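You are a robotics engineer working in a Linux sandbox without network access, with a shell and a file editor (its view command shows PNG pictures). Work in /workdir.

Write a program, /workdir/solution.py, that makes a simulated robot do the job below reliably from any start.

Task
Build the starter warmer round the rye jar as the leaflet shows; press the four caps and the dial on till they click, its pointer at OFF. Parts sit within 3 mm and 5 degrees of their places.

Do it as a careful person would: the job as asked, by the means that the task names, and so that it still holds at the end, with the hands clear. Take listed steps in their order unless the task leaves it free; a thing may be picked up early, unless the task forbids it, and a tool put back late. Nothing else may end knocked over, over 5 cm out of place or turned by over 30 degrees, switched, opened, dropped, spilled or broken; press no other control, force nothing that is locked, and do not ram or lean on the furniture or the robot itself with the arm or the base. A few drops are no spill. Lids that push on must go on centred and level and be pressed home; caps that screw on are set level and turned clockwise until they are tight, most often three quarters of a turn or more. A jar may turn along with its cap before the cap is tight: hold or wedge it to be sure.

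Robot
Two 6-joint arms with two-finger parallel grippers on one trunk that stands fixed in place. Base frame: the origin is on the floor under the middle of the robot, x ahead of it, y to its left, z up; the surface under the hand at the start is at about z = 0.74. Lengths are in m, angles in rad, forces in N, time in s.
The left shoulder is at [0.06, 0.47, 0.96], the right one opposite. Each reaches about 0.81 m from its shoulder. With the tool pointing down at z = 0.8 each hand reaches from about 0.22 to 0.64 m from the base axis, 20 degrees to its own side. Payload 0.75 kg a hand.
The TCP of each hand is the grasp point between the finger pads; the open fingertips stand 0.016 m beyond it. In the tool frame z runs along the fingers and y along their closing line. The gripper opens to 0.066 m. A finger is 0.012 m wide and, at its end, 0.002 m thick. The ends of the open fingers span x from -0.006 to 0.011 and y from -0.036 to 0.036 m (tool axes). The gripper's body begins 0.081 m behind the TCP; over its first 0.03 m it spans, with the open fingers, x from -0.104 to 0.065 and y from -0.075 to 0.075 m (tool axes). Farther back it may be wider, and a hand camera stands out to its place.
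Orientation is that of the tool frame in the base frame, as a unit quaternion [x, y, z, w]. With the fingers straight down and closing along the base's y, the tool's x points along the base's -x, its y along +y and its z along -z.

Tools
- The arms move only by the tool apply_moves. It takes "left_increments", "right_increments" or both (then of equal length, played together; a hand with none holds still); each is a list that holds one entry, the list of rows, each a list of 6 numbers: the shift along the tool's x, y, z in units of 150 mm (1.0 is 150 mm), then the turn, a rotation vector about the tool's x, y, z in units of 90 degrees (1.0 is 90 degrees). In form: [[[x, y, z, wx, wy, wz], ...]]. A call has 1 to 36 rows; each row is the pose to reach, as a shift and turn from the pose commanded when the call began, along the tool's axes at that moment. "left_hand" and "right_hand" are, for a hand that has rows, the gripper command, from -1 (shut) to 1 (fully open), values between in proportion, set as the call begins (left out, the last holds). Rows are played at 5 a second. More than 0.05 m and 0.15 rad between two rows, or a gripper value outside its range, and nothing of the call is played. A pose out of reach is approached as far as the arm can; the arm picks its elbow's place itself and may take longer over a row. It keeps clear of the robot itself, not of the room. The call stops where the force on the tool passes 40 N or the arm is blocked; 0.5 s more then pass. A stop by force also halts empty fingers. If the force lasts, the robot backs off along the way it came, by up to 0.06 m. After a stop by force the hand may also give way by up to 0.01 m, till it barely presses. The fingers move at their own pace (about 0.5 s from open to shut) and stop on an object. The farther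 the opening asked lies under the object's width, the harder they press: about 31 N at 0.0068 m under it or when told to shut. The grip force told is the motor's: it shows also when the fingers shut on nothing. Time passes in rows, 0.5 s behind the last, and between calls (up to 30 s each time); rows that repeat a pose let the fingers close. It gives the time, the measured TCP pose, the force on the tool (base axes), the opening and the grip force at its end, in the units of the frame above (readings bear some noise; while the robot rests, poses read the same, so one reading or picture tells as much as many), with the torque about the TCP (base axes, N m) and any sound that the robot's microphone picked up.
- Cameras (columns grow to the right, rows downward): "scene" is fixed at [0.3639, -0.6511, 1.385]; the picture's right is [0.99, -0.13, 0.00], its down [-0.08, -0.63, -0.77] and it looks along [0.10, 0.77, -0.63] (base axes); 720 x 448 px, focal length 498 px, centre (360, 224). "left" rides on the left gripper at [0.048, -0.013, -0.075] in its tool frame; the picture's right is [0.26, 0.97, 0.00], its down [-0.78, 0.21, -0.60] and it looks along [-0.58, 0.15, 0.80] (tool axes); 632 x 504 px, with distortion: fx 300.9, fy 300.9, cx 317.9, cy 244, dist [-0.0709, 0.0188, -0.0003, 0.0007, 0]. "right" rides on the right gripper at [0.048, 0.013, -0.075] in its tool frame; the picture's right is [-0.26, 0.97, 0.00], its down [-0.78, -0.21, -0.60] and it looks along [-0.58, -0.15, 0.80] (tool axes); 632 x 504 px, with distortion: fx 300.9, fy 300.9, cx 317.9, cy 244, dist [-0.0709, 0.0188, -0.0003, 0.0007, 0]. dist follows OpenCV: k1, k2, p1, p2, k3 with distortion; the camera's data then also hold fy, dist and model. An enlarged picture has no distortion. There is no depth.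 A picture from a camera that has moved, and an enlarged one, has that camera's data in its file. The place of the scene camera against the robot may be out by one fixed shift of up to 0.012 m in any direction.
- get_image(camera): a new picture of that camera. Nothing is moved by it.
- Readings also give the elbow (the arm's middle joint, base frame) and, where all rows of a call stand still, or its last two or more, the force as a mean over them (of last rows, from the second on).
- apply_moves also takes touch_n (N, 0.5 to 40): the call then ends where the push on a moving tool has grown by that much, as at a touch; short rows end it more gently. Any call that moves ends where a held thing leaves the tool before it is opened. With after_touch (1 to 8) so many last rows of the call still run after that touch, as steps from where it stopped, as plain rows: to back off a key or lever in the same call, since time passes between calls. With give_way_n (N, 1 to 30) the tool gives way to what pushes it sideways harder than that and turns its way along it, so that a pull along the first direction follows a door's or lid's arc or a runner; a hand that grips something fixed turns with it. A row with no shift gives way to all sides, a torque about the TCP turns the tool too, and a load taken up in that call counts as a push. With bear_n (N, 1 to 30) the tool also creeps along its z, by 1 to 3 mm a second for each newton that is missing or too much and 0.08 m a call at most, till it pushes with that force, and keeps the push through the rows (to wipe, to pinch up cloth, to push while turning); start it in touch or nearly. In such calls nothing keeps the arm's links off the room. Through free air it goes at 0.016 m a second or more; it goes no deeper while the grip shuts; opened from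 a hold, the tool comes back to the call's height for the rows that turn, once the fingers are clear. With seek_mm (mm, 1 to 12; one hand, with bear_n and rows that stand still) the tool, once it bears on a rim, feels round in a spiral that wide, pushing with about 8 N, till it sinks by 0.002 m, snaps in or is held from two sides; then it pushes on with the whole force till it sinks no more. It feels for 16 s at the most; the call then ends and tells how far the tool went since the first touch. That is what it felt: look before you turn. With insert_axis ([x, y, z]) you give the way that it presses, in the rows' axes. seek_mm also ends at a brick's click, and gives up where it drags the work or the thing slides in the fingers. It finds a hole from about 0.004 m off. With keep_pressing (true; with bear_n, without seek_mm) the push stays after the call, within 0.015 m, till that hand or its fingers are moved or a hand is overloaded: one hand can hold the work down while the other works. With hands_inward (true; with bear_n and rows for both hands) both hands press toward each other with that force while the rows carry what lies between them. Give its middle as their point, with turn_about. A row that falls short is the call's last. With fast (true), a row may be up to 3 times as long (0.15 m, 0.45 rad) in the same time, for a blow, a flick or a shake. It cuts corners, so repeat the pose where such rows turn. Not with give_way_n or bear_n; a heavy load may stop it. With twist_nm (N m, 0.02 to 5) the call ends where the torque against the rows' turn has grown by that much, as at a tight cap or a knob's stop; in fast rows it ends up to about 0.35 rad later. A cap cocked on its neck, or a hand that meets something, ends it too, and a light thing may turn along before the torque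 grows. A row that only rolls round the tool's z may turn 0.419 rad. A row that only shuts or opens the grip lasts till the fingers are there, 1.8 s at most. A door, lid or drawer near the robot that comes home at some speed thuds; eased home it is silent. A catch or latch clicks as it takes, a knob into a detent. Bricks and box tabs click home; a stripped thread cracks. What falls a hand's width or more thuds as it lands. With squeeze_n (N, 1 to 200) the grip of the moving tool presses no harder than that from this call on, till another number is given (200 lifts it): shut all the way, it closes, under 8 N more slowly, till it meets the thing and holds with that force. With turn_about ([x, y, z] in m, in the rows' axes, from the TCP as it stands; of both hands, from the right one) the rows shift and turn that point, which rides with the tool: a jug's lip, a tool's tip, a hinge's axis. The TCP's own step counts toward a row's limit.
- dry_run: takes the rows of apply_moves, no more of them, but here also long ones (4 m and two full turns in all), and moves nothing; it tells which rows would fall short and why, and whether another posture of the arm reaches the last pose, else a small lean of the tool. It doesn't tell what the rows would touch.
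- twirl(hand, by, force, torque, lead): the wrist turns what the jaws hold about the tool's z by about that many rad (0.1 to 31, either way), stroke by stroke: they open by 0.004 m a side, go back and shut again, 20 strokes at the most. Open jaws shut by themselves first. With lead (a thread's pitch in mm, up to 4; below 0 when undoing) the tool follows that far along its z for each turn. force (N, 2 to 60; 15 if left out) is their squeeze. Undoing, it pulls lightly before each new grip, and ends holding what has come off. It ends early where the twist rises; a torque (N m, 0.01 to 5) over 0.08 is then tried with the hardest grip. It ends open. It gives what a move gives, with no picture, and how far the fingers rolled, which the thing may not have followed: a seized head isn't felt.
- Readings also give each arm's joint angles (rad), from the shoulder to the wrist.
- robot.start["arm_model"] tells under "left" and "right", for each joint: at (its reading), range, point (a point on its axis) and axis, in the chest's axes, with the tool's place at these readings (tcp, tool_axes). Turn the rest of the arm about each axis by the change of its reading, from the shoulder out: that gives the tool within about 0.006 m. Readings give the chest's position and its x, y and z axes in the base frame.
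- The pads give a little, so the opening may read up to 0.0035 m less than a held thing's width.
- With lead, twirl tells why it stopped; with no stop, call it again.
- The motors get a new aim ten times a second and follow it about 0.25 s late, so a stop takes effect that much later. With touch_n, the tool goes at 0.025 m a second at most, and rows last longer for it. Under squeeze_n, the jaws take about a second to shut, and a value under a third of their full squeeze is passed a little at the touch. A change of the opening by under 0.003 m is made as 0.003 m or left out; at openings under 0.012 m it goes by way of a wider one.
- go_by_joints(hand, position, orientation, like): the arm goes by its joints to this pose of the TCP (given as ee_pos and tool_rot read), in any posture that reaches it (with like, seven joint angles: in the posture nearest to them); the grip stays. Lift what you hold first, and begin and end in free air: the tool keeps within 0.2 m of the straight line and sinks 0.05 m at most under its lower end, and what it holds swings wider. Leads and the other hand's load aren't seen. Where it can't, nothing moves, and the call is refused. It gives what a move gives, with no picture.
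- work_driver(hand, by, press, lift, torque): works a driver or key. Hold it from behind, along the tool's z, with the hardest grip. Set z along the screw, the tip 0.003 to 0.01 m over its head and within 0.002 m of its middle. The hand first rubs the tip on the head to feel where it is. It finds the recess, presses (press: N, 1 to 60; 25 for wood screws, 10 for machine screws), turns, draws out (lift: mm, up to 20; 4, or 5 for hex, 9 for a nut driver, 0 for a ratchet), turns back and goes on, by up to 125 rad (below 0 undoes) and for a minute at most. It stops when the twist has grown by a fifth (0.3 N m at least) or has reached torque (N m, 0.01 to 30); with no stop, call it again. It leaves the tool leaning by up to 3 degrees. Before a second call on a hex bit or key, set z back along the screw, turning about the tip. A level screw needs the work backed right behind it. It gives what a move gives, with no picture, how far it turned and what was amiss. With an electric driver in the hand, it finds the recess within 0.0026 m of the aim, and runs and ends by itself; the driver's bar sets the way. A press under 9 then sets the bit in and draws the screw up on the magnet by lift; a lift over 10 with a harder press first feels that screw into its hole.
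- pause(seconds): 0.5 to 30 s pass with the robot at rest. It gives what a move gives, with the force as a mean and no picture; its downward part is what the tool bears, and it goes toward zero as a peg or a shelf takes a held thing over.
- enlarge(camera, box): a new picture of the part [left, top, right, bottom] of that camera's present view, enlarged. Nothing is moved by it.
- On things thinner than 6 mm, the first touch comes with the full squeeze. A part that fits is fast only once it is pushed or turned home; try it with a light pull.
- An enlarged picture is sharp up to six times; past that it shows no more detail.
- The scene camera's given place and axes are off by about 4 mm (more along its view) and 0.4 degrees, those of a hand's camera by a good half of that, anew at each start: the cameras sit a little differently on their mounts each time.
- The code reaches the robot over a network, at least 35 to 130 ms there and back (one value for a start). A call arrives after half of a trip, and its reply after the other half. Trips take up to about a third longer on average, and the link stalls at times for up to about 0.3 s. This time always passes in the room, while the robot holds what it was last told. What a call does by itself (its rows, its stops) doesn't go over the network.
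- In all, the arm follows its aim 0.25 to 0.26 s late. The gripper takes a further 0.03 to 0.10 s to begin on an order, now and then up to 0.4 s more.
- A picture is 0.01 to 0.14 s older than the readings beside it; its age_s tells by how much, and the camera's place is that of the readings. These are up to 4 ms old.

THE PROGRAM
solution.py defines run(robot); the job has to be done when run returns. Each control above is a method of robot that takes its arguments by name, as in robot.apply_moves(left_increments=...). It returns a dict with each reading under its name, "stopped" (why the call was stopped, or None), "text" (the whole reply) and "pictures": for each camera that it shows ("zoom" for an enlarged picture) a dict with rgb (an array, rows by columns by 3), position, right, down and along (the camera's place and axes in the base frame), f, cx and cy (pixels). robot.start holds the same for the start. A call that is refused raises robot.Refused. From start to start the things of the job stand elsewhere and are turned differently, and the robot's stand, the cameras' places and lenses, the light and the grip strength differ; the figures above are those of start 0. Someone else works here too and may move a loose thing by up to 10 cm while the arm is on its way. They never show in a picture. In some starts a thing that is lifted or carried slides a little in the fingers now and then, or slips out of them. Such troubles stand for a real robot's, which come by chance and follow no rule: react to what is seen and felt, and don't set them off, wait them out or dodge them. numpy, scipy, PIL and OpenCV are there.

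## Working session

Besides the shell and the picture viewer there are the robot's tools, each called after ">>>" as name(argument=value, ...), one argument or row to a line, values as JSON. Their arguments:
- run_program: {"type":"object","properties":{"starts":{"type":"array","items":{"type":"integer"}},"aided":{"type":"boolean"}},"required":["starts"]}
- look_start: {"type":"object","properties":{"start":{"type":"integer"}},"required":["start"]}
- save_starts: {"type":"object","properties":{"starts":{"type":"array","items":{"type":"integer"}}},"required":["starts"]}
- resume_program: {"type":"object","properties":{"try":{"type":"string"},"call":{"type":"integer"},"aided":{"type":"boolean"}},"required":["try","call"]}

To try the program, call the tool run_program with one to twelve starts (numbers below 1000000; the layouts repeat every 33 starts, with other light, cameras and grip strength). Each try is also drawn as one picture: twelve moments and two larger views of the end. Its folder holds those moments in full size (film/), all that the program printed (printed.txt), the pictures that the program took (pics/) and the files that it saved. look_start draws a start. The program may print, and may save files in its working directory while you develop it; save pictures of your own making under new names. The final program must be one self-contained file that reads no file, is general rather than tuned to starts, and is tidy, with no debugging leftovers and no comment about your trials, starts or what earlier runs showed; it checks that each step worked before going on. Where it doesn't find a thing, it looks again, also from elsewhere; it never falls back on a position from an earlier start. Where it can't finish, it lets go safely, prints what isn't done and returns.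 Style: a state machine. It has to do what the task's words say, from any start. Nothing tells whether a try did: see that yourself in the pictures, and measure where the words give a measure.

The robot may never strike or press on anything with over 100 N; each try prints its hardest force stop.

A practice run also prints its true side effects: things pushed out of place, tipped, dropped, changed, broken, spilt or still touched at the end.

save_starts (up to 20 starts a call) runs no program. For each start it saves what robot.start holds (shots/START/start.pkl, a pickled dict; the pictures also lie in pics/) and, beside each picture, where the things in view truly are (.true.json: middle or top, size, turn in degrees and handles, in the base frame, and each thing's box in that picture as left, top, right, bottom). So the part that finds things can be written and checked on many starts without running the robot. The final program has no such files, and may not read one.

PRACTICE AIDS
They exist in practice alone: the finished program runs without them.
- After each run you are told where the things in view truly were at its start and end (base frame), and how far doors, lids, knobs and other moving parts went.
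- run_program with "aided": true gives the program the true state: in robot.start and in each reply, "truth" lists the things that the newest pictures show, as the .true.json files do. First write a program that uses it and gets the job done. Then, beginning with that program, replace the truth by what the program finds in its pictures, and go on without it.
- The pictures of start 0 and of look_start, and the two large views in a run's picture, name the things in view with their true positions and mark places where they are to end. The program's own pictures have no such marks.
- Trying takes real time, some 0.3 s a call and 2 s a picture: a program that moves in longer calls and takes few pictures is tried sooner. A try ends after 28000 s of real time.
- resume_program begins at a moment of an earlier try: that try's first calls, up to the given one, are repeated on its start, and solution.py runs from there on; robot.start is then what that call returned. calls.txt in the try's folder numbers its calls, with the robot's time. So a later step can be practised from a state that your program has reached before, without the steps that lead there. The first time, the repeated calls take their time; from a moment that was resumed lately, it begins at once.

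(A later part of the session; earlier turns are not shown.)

```bash
cd /workdir; cat src/a_head.py src/b_arm.py src/c_view.py
```

```text
"""Builds the starter warmer round the rye jar, in the leaflet's order.

Lengths are in metres and angles in radians. A pose is a 4 x 4 matrix in the robot's base frame.
"""
import itertools
import re
from dataclasses import dataclass
from functools import lru_cache

import cv2
import numpy as np
from scipy.optimize import least_squares
from scipy.spatial import ConvexHull
from scipy.spatial.transform import Rotation

cv2.setNumThreads(1)

MM = 0.001
DEG = np.pi / 180
UP = np.array([0.0, 0.0, 1.0])
TABLE = 0.74


class Setback(Exception):
    """A step did not work; the state machine decides whether to try it again."""


class Lost(Setback):
    """A thing is not where it was taken to be."""

    def __init__(self, thing, how):
        super().__init__(f"the {thing.name} {how}")
        self.thing = thing


# ---------------------------------------------------------------- poses

def rot(vector):
    return cv2.Rodrigues(np.asarray(vector, float))[0]


def rotvec(matrix):
    return Rotation.from_matrix(matrix).as_rotvec()


def pose(turn=np.eye(3), place=(0, 0, 0)):
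    result = np.eye(4)
    result[:3, :3], result[:3, 3] = turn, place
    return result


def flat(x=0.0, y=0.0, z=0.0, yaw=0.0):
    return pose(rot([0, 0, yaw]), (x, y, z))


def inverse(frame):
    return pose(frame[:3, :3].T, -frame[:3, :3].T @ frame[:3, 3])


def twist(six):
    return pose(rot(six[3:]), six[:3])


def untwist(frame):
    return np.r_[frame[:3, 3], rotvec(frame[:3, :3])]


def carry(frame, points):
    return np.asarray(points) @ frame[:3, :3].T + frame[:3, 3]


def raised(frame, height):
    return flat(z=height) @ frame


def yaw_of(frame):
    return np.arctan2(frame[1, 0] - frame[0, 1], frame[0, 0] + frame[1, 1])


def level(frame, z=None):
    """A pose without its lean, at its own height or another."""
    return flat(*frame[:2, 3], frame[2, 3] if z is None else z, yaw_of(frame))


def lean_of(frame):
    return np.arccos(np.clip(frame[2, 2], -1, 1))


def wrap(angle, period=2 * np.pi):
    return (angle + period / 2) % period - period / 2


def unit(vectors):
    return vectors / (np.linalg.norm(vectors, axis=-1, keepdims=True) + 1e-12)


def apart(a, b):
    """Distance between two poses, seen from above."""
    return np.linalg.norm(a[:2, 3] - b[:2, 3])


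def pointing_down(place, yaw, tilt=0.0):
    """Tool pose whose camera faces along yaw; tilt swings the fingers that way too."""
    return pose(rot([0, 0, yaw]) @ np.diag([-1.0, 1.0, -1.0]) @ rot([0, -tilt, 0]), place)


# ---------------------------------------------------------------- solids

class Solid:
    """A convex body that can stand in the way of the hand or of a line of sight."""

    def __init__(self, corners):
        self.corners = np.asarray(corners, float)
        self.planes = np.unique(ConvexHull(self.corners).equations.round(7), axis=0)

    def at(self, frame):
        moved = object.__new__(Solid)
        normals = self.planes[:, :3] @ frame[:3, :3].T
        moved.corners = carry(frame, self.corners)
        moved.planes = np.c_[normals, self.planes[:, 3] - normals @ frame[:3, 3]]
        return moved

    def gap(self, points):
        """How far each point lies outside, at the least."""
        return (points @ self.planes[:, :3].T + self.planes[:, 3]).max(-1)

    def skin(self, spacing=0.008):
        """Points over its surface."""
        triangles = self.corners[ConvexHull(self.corners).simplices]
        count = int(np.linalg.norm(np.ptp(self.corners, axis=0)) / spacing) + 1
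        shares = np.array([(a, b, count - a - b) for a in range(count + 1) for b in range(count + 1 - a)]) / count
        points = (shares @ triangles).reshape(-1, 3)
        return np.vstack([self.corners, points[np.unique((points / spacing).round(), axis=0, return_index=True)[1]]])

    def hides(self, eye, points, margin):
        normals, start = self.planes[:, :3], self.planes[:, :3] @ eye + self.planes[:, 3] - margin
        rate = (points - eye) @ normals.T
        cross = -start / np.where(abs(rate) < 1e-12, 1e-12, rate)
        enter = np.where(rate < 0, cross, 0).max(-1)
        leave = np.where(rate >= 0, cross, 1).min(-1)
        return np.maximum(enter, 0) < np.minimum(leave, 1)


class Shape:
    """A convex body as a camera sees it against its background."""

    def __init__(self, corners):
        hull = ConvexHull(corners)
        pairs = np.array([(face, other, *np.delete(hull.simplices[face], k)) for face, others in enumerate(hull.neighbors)
                          for k, other in enumerate(others) if other > face])
        self.planes, self.ends, self.middle = hull.equations[pairs[:, :2]], corners[pairs[:, 2:]], corners.mean(0)

    def silhouette(self, eye, spacing=0.002, graze=0.0):
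        """Rows of point and tangent along the rim, with the body on the left, less the faces that the eye grazes."""
        facing = self.planes @ np.r_[eye, 1] > graze
        ends = self.ends[facing[:, 0] != facing[:, 1]]
        backward = (np.cross(ends[:, 1] - ends[:, 0], self.middle - ends[:, 0]) * (eye - ends[:, 0])).sum(1) < 0
        ends[backward] = ends[backward, ::-1]
        return np.vstack([np.zeros((0, 6))] + [segment(a, b, max(1, round(np.linalg.norm(b - a) / spacing))) for a, b in ends])


def block(x0, x1, y0, y1, z0, z1):
    return Solid([(x, y, z) for x in (x0, x1) for y in (y0, y1) for z in (z0, z1)])


def slab(half_x, half_y, z0, z1):
    return block(-half_x, half_x, -half_y, half_y, z0, z1)


def lathe(*profile, facets=48):
    """The corners of a round body, from pairs of radius and height."""
    return np.vstack([arc(radius, z, facets)[:, :3] for radius, z in profile])


def drum(radius, z0, z1):
    return Solid(lathe((radius, z0), (radius, z1), facets=16))


def segment(start, end, count):
    """Rows of point and tangent along a line."""
    start, end = np.array(start, float), np.array(end, float)
    shares = (np.arange(count)[:, None] + 0.5) / count
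    return np.c_[start + shares * (end - start), np.tile(unit(end - start), (count, 1))]


def rectangle(x0, x1, y0, y1, z, trim, spacing):
    """Rows along the sides of a level rectangle without its corners, anticlockwise from above."""
    sides = (((x0 + trim, y0), (x1 - trim, y0)), ((x1, y0 + trim), (x1, y1 - trim)),
             ((x1 - trim, y1), (x0 + trim, y1)), ((x0, y1 - trim), (x0, y0 + trim)))
    return np.vstack([segment((*a, z), (*b, z), max(2, round(np.hypot(*np.subtract(a, b)) / spacing)))
                      for a, b in sides])


def square(half, z, trim, spacing, x=0.0, y=0.0):
    return rectangle(x - half, x + half, y - half, y + half, z, trim, spacing)


def arc(radius, z, count=48, x=0.0, y=0.0):
    """Rows round a level circle, anticlockwise from above."""
    turns = 2 * np.pi * (np.arange(count) + 0.5) / count
    cos, sin = np.cos(turns), np.sin(turns)
    return np.c_[x + radius * cos, y + radius * sin, np.full(count, z), -sin, cos, np.zeros(count)]


# ---------------------------------------------------------------- arms

UPPER_ARM = np.array([0.05955, 0.0, 0.3])
FOREARM = 0.3
HAND = 0.1998
FINGERTIP = 0.016
WIDEST = 0.066
LOWEST_JOINTS = np.array([-2.9, -1.6, 0.45, -2.6, 0.3, -2.9])
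HIGHEST_JOINTS = np.array([2.9, 1.19, 2.9, 2.6, 2.1, 2.9])
ROW_SHIFT, ROW_TURN, MOST_ROWS = 0.045, 0.14, 36
STIFFNESS = np.array([43, 265, 227, 78, 37, 10])  # of the joints, in N m per radian
FRICTION = 2.5  # the upward force, in newtons, that a hand reads as it sinks freely
TOUCH = 5.0  # the rise in force, in newtons, that tells of a touch
ERRORS = np.array([0.012] * 3 + [0.05] * 3 + [0.002] * 3 + [0.004] * 3 + [0.003, 0.003, 0.0015, 0.005, 0.005])
PAD = np.array([(x, 0, z) for z in np.linspace(-0.016, FINGERTIP, 33) for x in np.linspace(-0.002, 0.009, 12)])


def finger(sign, opening):
    """One finger in the tool frame, as rings of (z, x from, x to, thickness)."""
    rings = ((FINGERTIP, -0.003, 0.009, 0.002), (-0.016, -0.007, 0.018, 0.012), (-0.052, -0.013, 0.03, 0.02),
             (-0.081, -0.016, 0.03, 0.024))
    return np.array([(x, sign * (opening / 2 + y), z) for z, x0, x1, thick in rings for x in (x0, x1)
                     for y in (0, thick)])


@lru_cache(maxsize=None)
def hand_balls(opening):
    """The fingers, the gripper's body, its camera and the wrist as balls (x, y, z, radius) in the tool frame."""
    fingers = []
    for sign in (-1, 1):
        rings = finger(sign, opening).reshape(-1, 4, 3)
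        rings = np.concatenate([rings, (rings[:, :2] + rings[:, 2:]) / 2], 1)
        fingers += [near + share * (far - near) for near, far in zip(rings, rings[1:]) for share in np.arange(5) / 5]
    body = [(x, y, -0.089) for x in np.linspace(-0.04, 0.04, 7) for y in np.linspace(-0.069, 0.069, 11)]
    bracket = [(x, y, -0.095) for x in np.linspace(-0.098, -0.055, 4) for y in np.linspace(-0.026, 0.026, 5)]
    camera = [(x, y, z) for x, z in ((0.042, -0.074), (0.059, -0.084), (0.059, -0.1), (0.059, -0.116))
              for y in np.linspace(-0.026, 0.026, 5)]
    wrist = [(x, y, z) for z in np.linspace(-0.125, -0.225, 6) for x in (-0.025, 0.025) for y in (-0.025, 0.025)]
    return np.vstack([balls(np.vstack(fingers), 0), balls(body + bracket + camera, 0.011), balls(wrist, 0.025)])


def balls(centres, radius):
    return np.c_[centres, np.full(len(centres), radius)]


class Arm:
    """One arm: its kinematics with the encoder errors taken out, and moves that allow for its friction."""

    def __init__(self, robot, name):
        self.robot, self.name = robot, name
        self.side = side = 1 if name == "left" else -1
        self.shoulder = np.array([0.06, 0.47 * side, 0.96])
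        self.axes = np.array([[0, 0, -side], [0, 1, 0], [0, 1, 0], [0, 0, -side], [0, 1, 0], [0, 0, -side]], float)
        self.links = np.array([self.shoulder, (0, 0, 0), UPPER_ARM, (0, 0, FOREARM), (0, 0, 0), (0, 0, 0)])
        lens = [[0.2561 * side, 0.9666, 0], [-0.7757, 0.2055 * side, -0.5966], [-0.5768, 0.1528 * side, 0.8025]]
        self.drawn_mount = pose(rot(rotvec(np.transpose(lens))), (0.0478, -0.0128 * side, -0.0747))
        self.correct(np.zeros(len(ERRORS)))
        # A joint starts to move once its aim leads its reading by more than this band.
        self.band = np.array([[-1.8, -28, -4, 3 * side - 1.5, -8, -2.5], [1.8, 6, 10, 3 * side + 1.5, 0, 2.5]]) / 1000
        self.load = None  # what it holds
        self.hold = self.first_hold = None  # the tool's pose in that thing's frame, now and as it was gripped
        self.mishaps = []  # the tool's poses at which something went wrong
        self.clicked = False  # whether the last sound was of something snapping home
        self.wood = WOOD  # how this arm's camera shows the table
        self.read(robot.start)
        self.aim = self.joints  # what the joints were last told

    def correct(self, errors):
        """Takes on estimates of the encoder offsets and of how the camera and the shoulder are seated."""
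        self.errors, self.offsets = errors, errors[:6]
        self.mount = self.drawn_mount @ twist(errors[6:12])
        self.root = flat(*self.shoulder) @ twist(np.r_[errors[12:], 0]) @ flat(*-self.shoulder)

    def chain(self, joints):
        frame, frames = np.eye(4), []
        for axis, link, angle in zip(self.axes, self.links, joints):
            frame = frame @ pose(rot(axis * angle), link)
            frames.append(frame)
        return np.array(frames), frame @ flat(z=HAND)

    def forward(self, joints):
        return self.chain(joints)[1]

    def jacobian(self, joints):
        frames, tool = self.chain(joints)
        axes = np.einsum("nij,nj->ni", frames[:, :3, :3], self.axes)
        return np.r_[np.cross(axes, tool[:3, 3] - frames[:, :3, 3]).T, axes.T]

    def solve(self, tool):
        """The joint readings that put the tool truly at this pose, or None where it is out of reach."""
        tool = inverse(self.root) @ tool
        wrist = tool[:3, 3] - HAND * tool[:3, 2] - self.shoulder
        upper, crook = np.linalg.norm(UPPER_ARM), np.arctan2(UPPER_ARM[0], UPPER_ARM[2])
        cosine = (wrist @ wrist - upper ** 2 - FOREARM ** 2) / (2 * upper * FOREARM)
        if abs(cosine) > 1:
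            return None
        bend, bearing = np.arccos(cosine), np.arctan2(wrist[1], wrist[0])
        lift = np.arctan2(np.hypot(*wrist[:2]), wrist[2]) - np.arctan2(FOREARM * np.sin(bend), upper + FOREARM * cosine)
        rest = (rot([0, 0, bearing]) @ rot([0, lift + bend, 0])).T @ tool[:3, :3]
        joints = np.array([-self.side * bearing, lift - crook, bend + crook,
                           -self.side * np.arctan2(rest[1, 2], rest[0, 2]), np.arccos(np.clip(rest[2, 2], -1, 1)),
                           -self.side * np.arctan2(rest[2, 1], -rest[2, 0])]) - self.offsets
        return joints if (joints > LOWEST_JOINTS).all() and (joints < HIGHEST_JOINTS).all() else None

    def drawn_in(self, tool, most=0.3):
        """Joint readings for the nearest pose toward the shoulder that is within reach, or None."""
        inward = unit(self.shoulder[:2] - tool[:2, 3])
        for distance in np.arange(0, most, 0.004):
            joints = self.solve(flat(*inward * distance) @ tool)
            if joints is not None:
                return joints

    def bulk(self, joints, hand):
        """Where the hand's balls, and those of the forearm, lie at these readings."""
        frames, tool = self.chain(joints + self.offsets)
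        forearm = np.linspace(frames[2, :3, 3], frames[3, :3, 3], 12)
        return np.vstack([balls(carry(self.root @ tool, hand[:, :3]), hand[:, 3]), balls(carry(self.root, forearm), 0.04)])

    def read(self, reply):
        """Takes in a reply. The joint angles are coarse, so the finer tool pose corrects them."""
        coarse = np.delete(reply[self.name + "_joint angles"], 2)
        tool, slope = self.forward(coarse), self.jacobian(coarse)
        turn = Rotation.from_quat(reply[self.name + "_tool_rot"]).as_matrix()
        miss = np.r_[reply[self.name + "_ee_pos"] - tool[:3, 3], rotvec(turn @ tool[:3, :3].T)]
        noise = np.diag([0.1] * 3 + [0.7] * 3) ** 2 / 0.6 ** 2
        self.joints = coarse + slope.T @ np.linalg.solve(slope @ slope.T + noise, miss)
        self.opening = reply[self.name + "_opening"]
        self.force = np.array(reply[self.name + "_wrist_force"])

    def tool_at(self, joints):
        return self.root @ self.forward(joints + self.offsets)

    @property
    def tool(self):
        return self.tool_at(self.joints)

    def bearing(self, place):
        return np.arctan2(place[1] - self.shoulder[1], place[0] - self.shoulder[0])

    def play(self, aims, opening=None, touching=False, **options):
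        """Plays rows given as joint aims. In free air, the joints that slid tell where the aim truly lies."""
        start, before = self.aim, self.joints
        origin = inverse(self.forward(start))
        units = np.array([0.15] * 3 + [np.pi / 2] * 3)
        options[self.name + "_increments"] = [[(untwist(origin @ self.forward(aim)) / units).tolist() for aim in aims]]
< truncated lines 350-498 >
...M
FINE = np.array([3, 2, 1.2, 1, 1]) * MM
SCATTER = np.random.default_rng(0).normal(0, 1.4, (12000, 6))  # the twists tried on a pose, in units of its spread


class View:
    """A picture with the pose of its camera. Its features are per-pixel measures of colour."""

    def __init__(self, picture, arm=None):
        self.rgb = np.asarray(picture["rgb"])
        self.size = np.array(self.rgb.shape[1::-1])
        self.focal, self.centre = picture["f"], np.array([picture["cx"], picture["cy"]])
        self.distortion = picture.get("dist")
        axes = np.stack([picture["right"], picture["down"], picture["along"]], 1)
        self.told = pose(rot(rotvec(axes)), picture["position"])
        self.arm, self.features = arm, {}
        if arm:
            self.joints, self.opening = arm.joints, arm.opening
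        self.place()

    def place(self):
        """Sets the camera's pose by what is now known of its arm."""
        self.frame, self.fingers = self.told, []
        if self.arm:
            self.tool = self.arm.tool_at(self.joints)
            self.frame = self.tool @ self.arm.mount
            self.fingers = [Solid(finger(sign, self.opening)).at(self.tool) for sign in (-1, 1)]
        self.eye = self.frame[:3, 3]

    def pixels(self, points):
        seen = (points - self.eye) @ self.frame[:3, :3]
        depth = np.maximum(seen[..., 2], 1e-3)
        x, y = seen[..., 0] / depth, seen[..., 1] / depth
        if self.distortion is not None:
            k1, k2, p1, p2, k3 = self.distortion
            r2 = np.minimum(x * x + y * y, 4)
            gain = 1 + r2 * (k1 + r2 * (k2 + r2 * k3))
            x, y = x * gain + 2 * p1 * x * y + p2 * (r2 + 2 * x * x), y * gain + p1 * (r2 + 2 * y * y) + 2 * p2 * x * y
        return np.stack([x, y], -1) * self.focal + self.centre

    def shows(self, points, screens=(), margin=0.002):
        """Which points lie in the picture and behind neither a finger nor one of the screens."""
        pixels = self.pixels(points)
        shown = ((pixels > 3) & (pixels < self.size - 4)).all(-1)
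        for solid in self.fingers:
            shown &= ~solid.hides(self.eye, points, margin)
        for solid in screens:
            shown &= ~solid.hides(self.eye, points, 0.001)
        return shown

    def shade(self, solids, margin):
        """The part of the picture that some solids cover, widened by so many pixels."""
        image = np.zeros(self.rgb.shape[:2], "u1")
        for solid in solids:
            ahead = solid.corners[(solid.corners - self.eye) @ self.frame[:3, 2] > 0.02]
            if len(ahead):
                cv2.fillConvexPoly(image, cv2.convexHull(self.pixels(ahead).astype("i4")), 1)
        return cv2.dilate(image, np.ones((2 * margin + 1, 2 * margin + 1), "u1"))

    def feature(self, name):
        if name not in self.features:
            if len(self.features) > 2:
                self.features.clear()
            wood = self.arm.wood if self.arm else WOOD
            self.features[name] = colour_feature(self.rgb * (WOOD / wood).astype("f4"), name)
        return self.features[name]

    def mask(self, colour):
        """Where the picture shows one of the colours, from 0 to 1."""
        logs = np.log(cv2.GaussianBlur(self.rgb.astype("f4"), (0, 0), 0.8) + 3) - np.log(self.arm.wood + 3).astype("f4")
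        logs[..., ::2] -= logs[..., 1:2]
        low, high = np.array(COLOURS[colour], "f4").T
        return np.clip(np.minimum(logs - low, high - logs).min(-1) / 0.04 + 0.5, 0, 1)


def colour_feature(rgb, name):
    red, green, blue = cv2.split(rgb)
    if name == "teal":
        return 150 * np.log((green + 25) / (red + 25))
    if name == "gold":
        return 150 * np.log((green + 25) / (blue + 25))
    if name == "glass":
        return 100 * np.log(cv2.merge([(blue + 25) ** 2 / (red + 25) ** 2, green + 25]))
    return {"red": red, "blue": blue}[name]


def sample(image, pixels):
    pixels = np.clip(pixels, -1e4, 1e4).astype("f4")
    return cv2.remap(image, pixels[..., 0], pixels[..., 1], cv2.INTER_LINEAR, borderMode=cv2.BORDER_REPLICATE)


def nearest_edges(image, pixels, normals, sign, reach):
    """Offset along each normal to the best edge of a sign within its reach, and that edge's strength."""
    steps = np.arange(-np.ceil(reach.max()) - 2, np.ceil(reach.max()) + 2.01, 0.5)
    across = pixels[:, None] + steps[None, :, None] * normals[:, None]
    along = (normals[:, ::-1] * [-1, 1])[:, None]
    profile = sum(sample(image, across + k * along) for k in (-1.5, -0.5, 0.5, 1.5)) / 4
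    slope = (profile[:, 4:] - profile[:, :-4] + profile[:, 3:-1] - profile[:, 1:-3]) / 3
    slope = slope * sign if sign else np.linalg.norm(slope, axis=-1)
    inner, steps = slope[:, 1:-1], steps[3:-3]
    share = steps / reach[:, None]
    merit = np.where((inner >= slope[:, :-2]) & (inner > slope[:, 2:]) & (abs(share) < 1.2), inner, 0) * np.exp(-0.5 * share ** 2)
    best, rows = merit.argmax(1), np.arange(len(pixels))
    before, peak, after = (slope[rows, best + k] for k in range(3))
    finer = np.clip(0.5 * (before - after) / np.minimum(before - 2 * peak + after, -1e-6), -1, 1)
    return steps[best] + 0.5 * finer, np.where(merit.max(1) > 0, peak, 0)


def halfway(rgb, pixels, normals):
    """Offset along each normal to where the colour has changed by half; ratios of colours put an edge off that."""
    steps = np.linspace(-2.5, 2.5, 11)
    across = pixels[:, None] + steps[None, :, None] * normals[:, None]
    along = (normals[:, ::-1] * [-1, 1])[:, None]
    profile = sum(sample(rgb, across + k * along).astype(float) for k in (-1.5, -0.5, 0.5, 1.5))
    change = profile[:, -1:] - profile[:, :1]
    share = np.clip(((profile - profile[:, :1]) * change).sum(-1) / ((change ** 2).sum(-1) + 1), 0, 1)
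    return 2.75 - 0.5 * share.sum(1)


# An outline is a list of (feature, sign, rows of point and tangent). With sign 1 the feature is
# higher on the tangent's left as the camera sees it, with -1 lower; with 0 it just differs.

def joined(*pieces):
    """One outline from triples of an outline, the pose at which it stands and the solids that may hide it."""
    def outline(eye):
        for piece, frame, screens in pieces:
            for name, sign, rows in piece(carry(inverse(frame), eye)):
                rows = np.c_[carry(frame, rows[:, :3]), rows[:, 3:] @ frame[:3, :3].T]
                for solid in screens:
                    rows = rows[~solid.hides(eye, rows[:, :3], 0.001)]
                yield name, sign, rows
    return outline


def above(outline, height):
    return lambda eye: [(name, sign, rows[rows[:, 2] >= height]) for name, sign, rows in outline(eye)]


@dataclass
class Fit:
    frame: np.ndarray
    support: float  # the share of the outline in view that was found in the pictures
    count: int  # how many outline points were found
    sought: int  # and how many were in view
    information: np.ndarray


def traced(view, outline, frame, screens):
    """Yields feature, sign, points, pixels, normals and pixels a metre for each piece of an outline that a view shows."""
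    for name, sign, rows in outline(carry(inverse(frame), view.eye)):
        rows = rows[view.shows(carry(frame, rows[:, :3]), screens)]
        if len(rows):
            points = carry(frame, rows[:, :3])
            pixels = view.pixels(points)
            tangents = unit(view.pixels(points + 1e-4 * rows[:, 3:] @ frame[:3, :3].T) - pixels)
            yield name, sign, rows[:, :3], pixels, tangents[:, ::-1] * [1, -1], view.focal / np.linalg.norm(points - view.eye, axis=1)


def drift(view, frame, points):
    """How the pixels of some points of a frame move with each of its six twists."""
    seen = carry(frame, points)
    shifts = np.stack([(view.pixels(seen + 1e-5 * axis) - view.pixels(seen)) / 1e-5 for axis in frame[:3, :3].T], -1)
    return np.concatenate([shifts, np.cross(points[:, None], shifts)], -1)


def measure(view, outline, frame, reach, screens):
    """Looks for an outline's edges near where a pose puts them.

    Returns rows of the point, the edge's pixel, its normal, its strength and the reach in pixels.
    """
    found = [np.zeros((0, 9))]
    for name, sign, points, pixels, normals, scales in traced(view, outline, frame, screens):
        reaches = np.clip(reach * scales, 1.5, 40)
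        offsets, strengths = nearest_edges(view.feature(name), pixels, normals, sign, reaches)
        pixels = pixels + offsets[:, None] * normals
        if name in ("teal", "gold"):
            pixels = pixels + halfway(view.rgb, pixels, normals)[:, None] * normals
        found.append(np.c_[points, pixels, normals, strengths, reaches])
    return np.vstack(found)


def fit(views, outline, guess, spread, reaches, screens=(), prior=None):
    """Moves a pose till its outline lies on the pictures' edges.

    spread is how far the pose may lie from the prior (by default the guess), along and about its own
    axes; reaches are the search distances of the passes, in metres.
    """
    frame, prior = guess, guess if prior is None else prior
    stiffness = np.diag(1 / np.square(spread))
    for reach in reaches:
        marks = [(view, measure(view, outline, frame, reach, screens)) for view in views]
        for _ in range(4):
            information, pull, count, total = np.zeros((6, 6)), np.zeros(6), 0, 0
            for view, rows in marks:
                total += len(rows)
                rows = rows[rows[:, 7] > 1.5]
                normals, pixels = rows[:, 5:7], rows[:, 8]
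                miss = ((view.pixels(carry(frame, rows[:, :3])) - rows[:, 3:5]) * normals).sum(1)
                slope = np.einsum("ni,nij->nj", normals, drift(view, frame, rows[:, :3]))
                weight = 1 / (1 + (miss / (0.3 * pixels)) ** 2) ** 2 / (0.7 + 0.15 * pixels) ** 2
                information += slope.T @ (slope * weight[:, None])
                pull += slope.T @ (weight * miss)
                count += int(((abs(miss) < 0.4 * pixels) & (rows[:, 7] > 5)).sum())
            pull += stiffness @ untwist(inverse(prior) @ frame)
            frame = frame @ twist(-np.linalg.solve(information + stiffness, pull))
    return Fit(frame, count / max(total, 1), count, total, information)


def promising(view, outline, guess, spread, screens):
    """Yields some well distinct twists of a pose, out of very many, that put its outline on the picture's edges."""
    twists, votes, offsets = SCATTER * spread, -0.15 * (SCATTER ** 2).sum(1), []
    for name, sign, points, pixels, normals, scales in traced(view, outline, guess, screens):
        blur = max(0.0004 * scales.mean(), 0.8)
        image, across = cv2.GaussianBlur(view.feature(name), (0, 0), blur), 1.5 * blur * normals[:, None]
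        moves = twists @ drift(view, guess, points).transpose(0, 2, 1)
        step = sample(image, pixels[:, None] + moves + across) - sample(image, pixels[:, None] + moves - across)
        votes += np.clip((step * sign if sign else np.linalg.norm(step, axis=-1)) / 15, 0, 1).sum(0)
        offsets.append((moves @ (normals / scales[:, None])[..., None])[::3, :, 0])
    for _ in range(5 * bool(offsets)):
        best = votes.argmax()
        yield twists[best]
        votes[np.mean(np.square(np.vstack(offsets).T - np.vstack(offsets)[:, best]), 1) < MM ** 2] = -np.inf


def search(view, outline, guess, spread, screens=(), lift=0.0):
    """Fits an outline from a guess and, unless nearly all of it is found there, from other promising poses.

    These lie round the guess and, with a lift, round a pose that much higher too. To be taken, one has to fit clearly better.
    """
    def merit(found):
        return found.count * found.support - np.square(untwist(inverse(guess) @ found.frame) / spread).sum()

    first = best = fit([view], outline, guess, spread, FINE, screens)
    for centre in [guess] + [raised(guess, lift)] * bool(lift):
        for start in promising(view, outline, centre, spread, screens):
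            if best.support > 0.9:
                return best
            found = fit([view], outline, centre @ twist(start), spread, FINE[1:], screens, prior=guess)
            if found.support > 0.5 and found.count > 1.1 * first.count + 2 and merit(found) > max(merit(best), 1.2 * merit(first) + 3):
                best = found
    return best


class Grid:
    """A level patch of the room, as a picture from above: columns along x, rows along y."""

    def __init__(self, x0, x1, y0, y1, cell):
        self.xs, self.ys, self.cell = np.arange(x0, x1, cell), np.arange(y0, y1, cell), cell

    def points(self, z):
        x, y = np.meshgrid(self.xs, self.ys)
        return np.stack([x, y, np.full_like(x, z)], -1)

    def seen(self, view, image, z):
        """What a view's image shows at each cell at height z, and where it shows anything."""
        points = self.points(z)
        shown = view.shows(points[::3, ::3], margin=0.004).repeat(3, 0).repeat(3, 1)
        return sample(image, view.pixels(points)), shown[:len(self.ys), :len(self.xs)]

    def cells(self, points):
        return np.round((points[..., :2] - (self.xs[0], self.ys[0])) / self.cell).astype(int)

    def covered(self, solid):
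        """The cells that lie under a solid."""
        mask = np.zeros((len(self.ys), len(self.xs)), "u1")
        return cv2.fillConvexPoly(mask, cv2.convexHull(self.cells(solid.corners).astype("i4")), 1) > 0

    def stencil(self, half, yaw=0.0):
        """The x and y of a square of cells, in axes turned by yaw."""
        steps = np.arange(-int(half / self.cell), int(half / self.cell) + 1) * self.cell
        x, y = np.meshgrid(steps, steps)
        return x * np.cos(yaw) + y * np.sin(yaw), y * np.cos(yaw) - x * np.sin(yaw)

    def peaks(self, score, count, distance):
        """The highest cells of a score, each at least so far from the others, as (score, row, column)."""
        score, found = score.copy(), []
        for _ in range(count):
            row, column = np.unravel_index(score.argmax(), score.shape)
            found.append((score[row, column], row, column))
            cv2.circle(score, (int(column), int(row)), int(distance / self.cell), -1e9, -1)
        return found


def spread_over(image, stencil):
    return cv2.filter2D(image.astype("f4"), -1, stencil.astype("f4"), borderType=cv2.BORDER_CONSTANT)


def likeness(image, shown, pattern, area):
    """Normalised correlation of a pattern over its area with the shown part of an image."""
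    shown = shown.astype("f4")
    image = (image - image.mean()) / (image.std() + 1e-6) * shown
    cells = spread_over(shown, area) + 1e-3
    sum_image, sum_pattern = spread_over(image, area), spread_over(shown, pattern * area)
    both = spread_over(image, pattern * area) - sum_image * sum_pattern / cells
    own = spread_over(image * image, area) - sum_image ** 2 / cells
    other = spread_over(shown, pattern ** 2 * area) - sum_pattern ** 2 / cells
    return np.where(cells > 0.6 * area.sum(), both / np.sqrt(np.maximum(own * other, 1)), 0)
```

```bash
cd /workdir; sed -n 135,281p src/b_arm.py; sed -n 1,22p src/c_view.py
```

```text
    @property
    def tool(self):
        return self.tool_at(self.joints)

    def bearing(self, place):
        return np.arctan2(place[1] - self.shoulder[1], place[0] - self.shoulder[0])

    def play(self, aims, opening=None, touching=False, **options):
        """Plays rows given as joint aims. In free air, the joints that slid tell where the aim truly lies."""
        start, before = self.aim, self.joints
        origin = inverse(self.forward(start))
        units = np.array([0.15] * 3 + [np.pi / 2] * 3)
        options[self.name + "_increments"] = [[(untwist(origin @ self.forward(aim)) / units).tolist() for aim in aims]]
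        if opening is not None:
            options[self.name + "_hand"] = float(np.clip(2 * opening / WIDEST - 1, -1, 1))
        reply = self.robot.apply_moves(**options)
        self.read(reply)
        for sound in re.findall(r"\b(snap|click|pop)", " ".join(re.findall("heard.*", reply["text"]))):
            self.clicked = sound != "pop"
        self.aim = self.joints if reply["stopped"] else aims[-1]
        if "out of reach" in reply["text"]:
            self.aim = self.joints + np.clip(self.aim - self.joints, *self.band)
        if not touching:
            lead = self.aim - self.joints
            last_leg = np.sign(aims[-1] - ([start] + list(aims))[-min(len(aims) + 1, 6)])
            slid = ((self.joints - before) * last_leg > 0.01) & (not reply["stopped"])
            self.aim = self.aim + 0.6 * (np.where(slid, self.edge(last_leg), np.clip(lead, *self.band)) - lead)
        return reply

    def edge(self, way):
        """The leads at which the joints are about to move, each one way (1), the other (-1) or not at all (0)."""
        return self.band.mean(0) + way * (self.band[1] - self.band[0]) / 2

    def aims_along(self, path):
        """Joint aims that make the readings follow a path, with each joint's dead band taken up."""
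        aims, previous, lead = [], self.joints, np.clip(self.aim - self.joints, *self.band)
        for joints in path:
            share = np.clip((joints - previous) / 0.001, -1, 1)
            share = np.where(abs(share) < 0.3, 0, share)
            lead = lead + abs(share) * (self.edge(np.sign(share)) - lead)
            aims.append(joints + lead)
            previous = joints
        return aims

    def drive(self, aims, rest=0, **options):
        """Plays joint aims, cut into rows and calls of lawful size; a stop ends it and is left to the caller."""
        rows, previous = [], self.aim
        for aim in aims:
            steps = np.array([self.jacobian(joints) @ (aim - previous) for joints in np.linspace(previous, aim, 4)])
            count = int((np.linalg.norm(steps.reshape(-1, 2, 3), axis=2) / [ROW_SHIFT, ROW_TURN]).max()) + 1
            rows += [previous + (aim - previous) * (k + 1) / count for k in range(count)]
            previous = aim
        rows += rows[-1:] * rest
        for first in range(0, len(rows), MOST_ROWS):
            reply = self.play(rows[first:first + MOST_ROWS], **options)
            if reply["stopped"]:
                break
        return reply

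    def line(self, start, goal, stride=0.035):
        """Joint readings along a straight line between two tool poses, or None where it leaves the reach."""
        shift, turn = goal[:3, 3] - start[:3, 3], rotvec(goal[:3, :3] @ start[:3, :3].T)
        count = int(max(np.linalg.norm(shift) / stride, np.linalg.norm(turn) / 0.12)) + 1
        path = [self.solve(pose(rot(turn * k / count) @ start[:3, :3], start[:3, 3] + shift * k / count))
                for k in range(1, count + 1)]
        if any(joints is None for joints in path) or (abs(np.diff(path, axis=0)) > 1).any():
            return None
        return path

    def shift(self, goal, stride=0.035, **options):
        """Takes the tool along a straight line."""
        path = self.line(self.tool, goal, stride)
        if path is None or abs(path[0] - self.joints).max() > 1:
            raise Setback(f"the {self.name} arm cannot reach {goal[:3, 3].round(3)}")
        self.pursue(path, **options)

    def pursue(self, path, **options):
        """Goes along a path of joint readings on which nothing should stop it."""
        stopped = self.drive(self.aims_along(path), **options)["stopped"]
        if stopped:
            raise Setback(f"the {self.name} arm was stopped: {stopped}")

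    def glide(self, goal, point, gate=0.0, step=0.002):
        """Eases a point of the tool down to its goal, steering it sideways; it lingers at the gate's height till in line.

        Returns how far it ends over the goal: it stops higher where it bears on something.
        """
        lead = np.clip(self.aim - self.joints, *self.band)
        unloaded, behind, waits = max(self.force[2], FRICTION), 0.0, 0
        miss = carry(self.tool, point) - carry(goal, point)
        while miss[2] > 0.0005 and behind < 0.009 and self.force[2] < unloaded + TOUCH:
            inside = miss[2] < gate - 0.006
            pace = 0.5 if gate and abs(miss[2] - gate) < 0.003 else 1 + (inside and miss[2] > 0.01)
            down = min(step * pace, miss[2] + 0.0005)
            if 0 < miss[2] - gate < 2 * step and np.hypot(*miss[:2]) > 0.0007 and waits < 6:
                down, waits = 0.0003, waits + 1
            here, lower = self.solve(raised(goal, miss[2])), self.solve(raised(goal, miss[2] - down))
            if here is None or lower is None:
                raise Setback(f"the {self.name} arm cannot reach {goal[:3, 3].round(3)}")
            slope = self.jacobian(self.joints + self.offsets)
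            slope = slope[:3] + np.cross(slope[3:].T, self.tool[:3, :3] @ point).T
            move = lower - here
            move[[0, 4]] -= (0.05 if inside else 0.5) * np.linalg.solve(slope[:2, [0, 4]], np.clip(miss[:2], -0.004, 0.004))
            way = np.sign(move) * (abs(move) > 0.0004)
            taken_up = np.where(way * (self.edge(0.6 * way) - lead) > 0, self.edge(0.6 * way) - lead, 0)
            lead = lead + taken_up
            stopped = self.drive([self.aim + taken_up + move], touching=True)["stopped"]
            self.check_hold()
            before, miss = miss, carry(self.tool, point) - carry(goal, point)
            behind = np.inf if stopped else max(0.0, 0.8 * behind + down - (before[2] - miss[2]))
            self.robot.note("glide", miss * 1e3, self.force)
        return miss[2]

    def bear(self, *forces):
        """Presses straight down with each of some forces in turn, till something clicks."""
        anchor, levers = self.joints, -self.jacobian(self.joints + self.offsets)[2]
        for force in forces:
            aim = anchor + self.edge(np.clip(force * levers, -1, 1)) + force * levers / STIFFNESS
            stopped = self.drive(np.linspace(self.aim, aim, 4)[1:], touching=True)["stopped"]
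            self.robot.note("bear", force, self.force, (self.tool[:3, 3] - self.tool_at(anchor)[:3, 3]) * 1e3)
            if stopped or self.clicked:
                break

    def seek(self):
        """Bears down lightly and feels round till the held part sinks into its place, or is held from two sides."""
        self.play([self.aim], touching=True, bear_n=8, seek_mm=4, insert_axis=(-self.tool[2, :3]).tolist())
        self.grip(None)

    def grip(self, opening):
        """Opens or shuts the fingers, or leaves them, while the joints rest in the middle of their dead bands."""
        self.drive([self.joints + self.edge(0)], rest=3, opening=opening, touching=True)

    def has_hold(self):
        """Whether its load is still between the fingers."""
        return self.opening > max(self.load.width - 0.006, 0.0007)

    def check_hold(self):
        if self.load and not self.has_hold():
            raise Setback(f"the {self.load.name} is no longer between the fingers")

    def looking(self, eye, target, yaw):
        """Tool pose that shows the target above the fingers, from a camera at eye that faces along yaw."""
        sight = self.mount[:3, :3] @ unit(np.array([0.0, -0.42, 1.0]))
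        level, wanted = pointing_down((0, 0, 0), yaw)[:3, :3], unit(np.subtract(target, eye))
        axis = np.cross(level @ sight, wanted)
        turn = rot(unit(axis) * np.arctan2(np.linalg.norm(axis), wanted @ level @ sight)) @ level
        return pose(turn, eye - turn @ self.mount[:3, 3])


# ---------------------------------------------------------------- pictures

WOOD = np.array([180.0, 151.0, 114.0])
# Ranges of the logarithms of red to green, of green, and of blue to green, all against the table's wood.
COLOURS = {"wood": ((-0.07, 0.08), (-0.5, 0.5), (-0.11, 0.11)),
           "white": ((-0.28, -0.07), (0.15, 2), (0.14, 0.42)),
           "steel": ((-0.28, -0.08), (-0.3, 0.5), (0.16, 0.42)),
           "black": ((-0.3, 0.1), (-4, -0.33), (0.05, 0.5)),
           "teal": ((-4, -0.3), (-4, 0.35), (0.02, 0.45)),
           "gold": ((-0.16, 0.22), (-0.9, 1), (-4, -0.28)),
           "orange": ((0.2, 4), (-1.2, 0.5), (-4, 0.05))}
# How far from an outline its edges are sought, pass by pass.
COARSE = np.array([8, 5, 3, 2, 1.2, 1]) * MM
FINE = np.array([3, 2, 1.2, 1, 1]) * MM
SCATTER = np.random.default_rng(0).normal(0, 1.4, (12000, 6))  # the twists tried on a pose, in units of its spread


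class View:
    """A picture with the pose of its camera. Its features are per-pixel measures of colour."""
```

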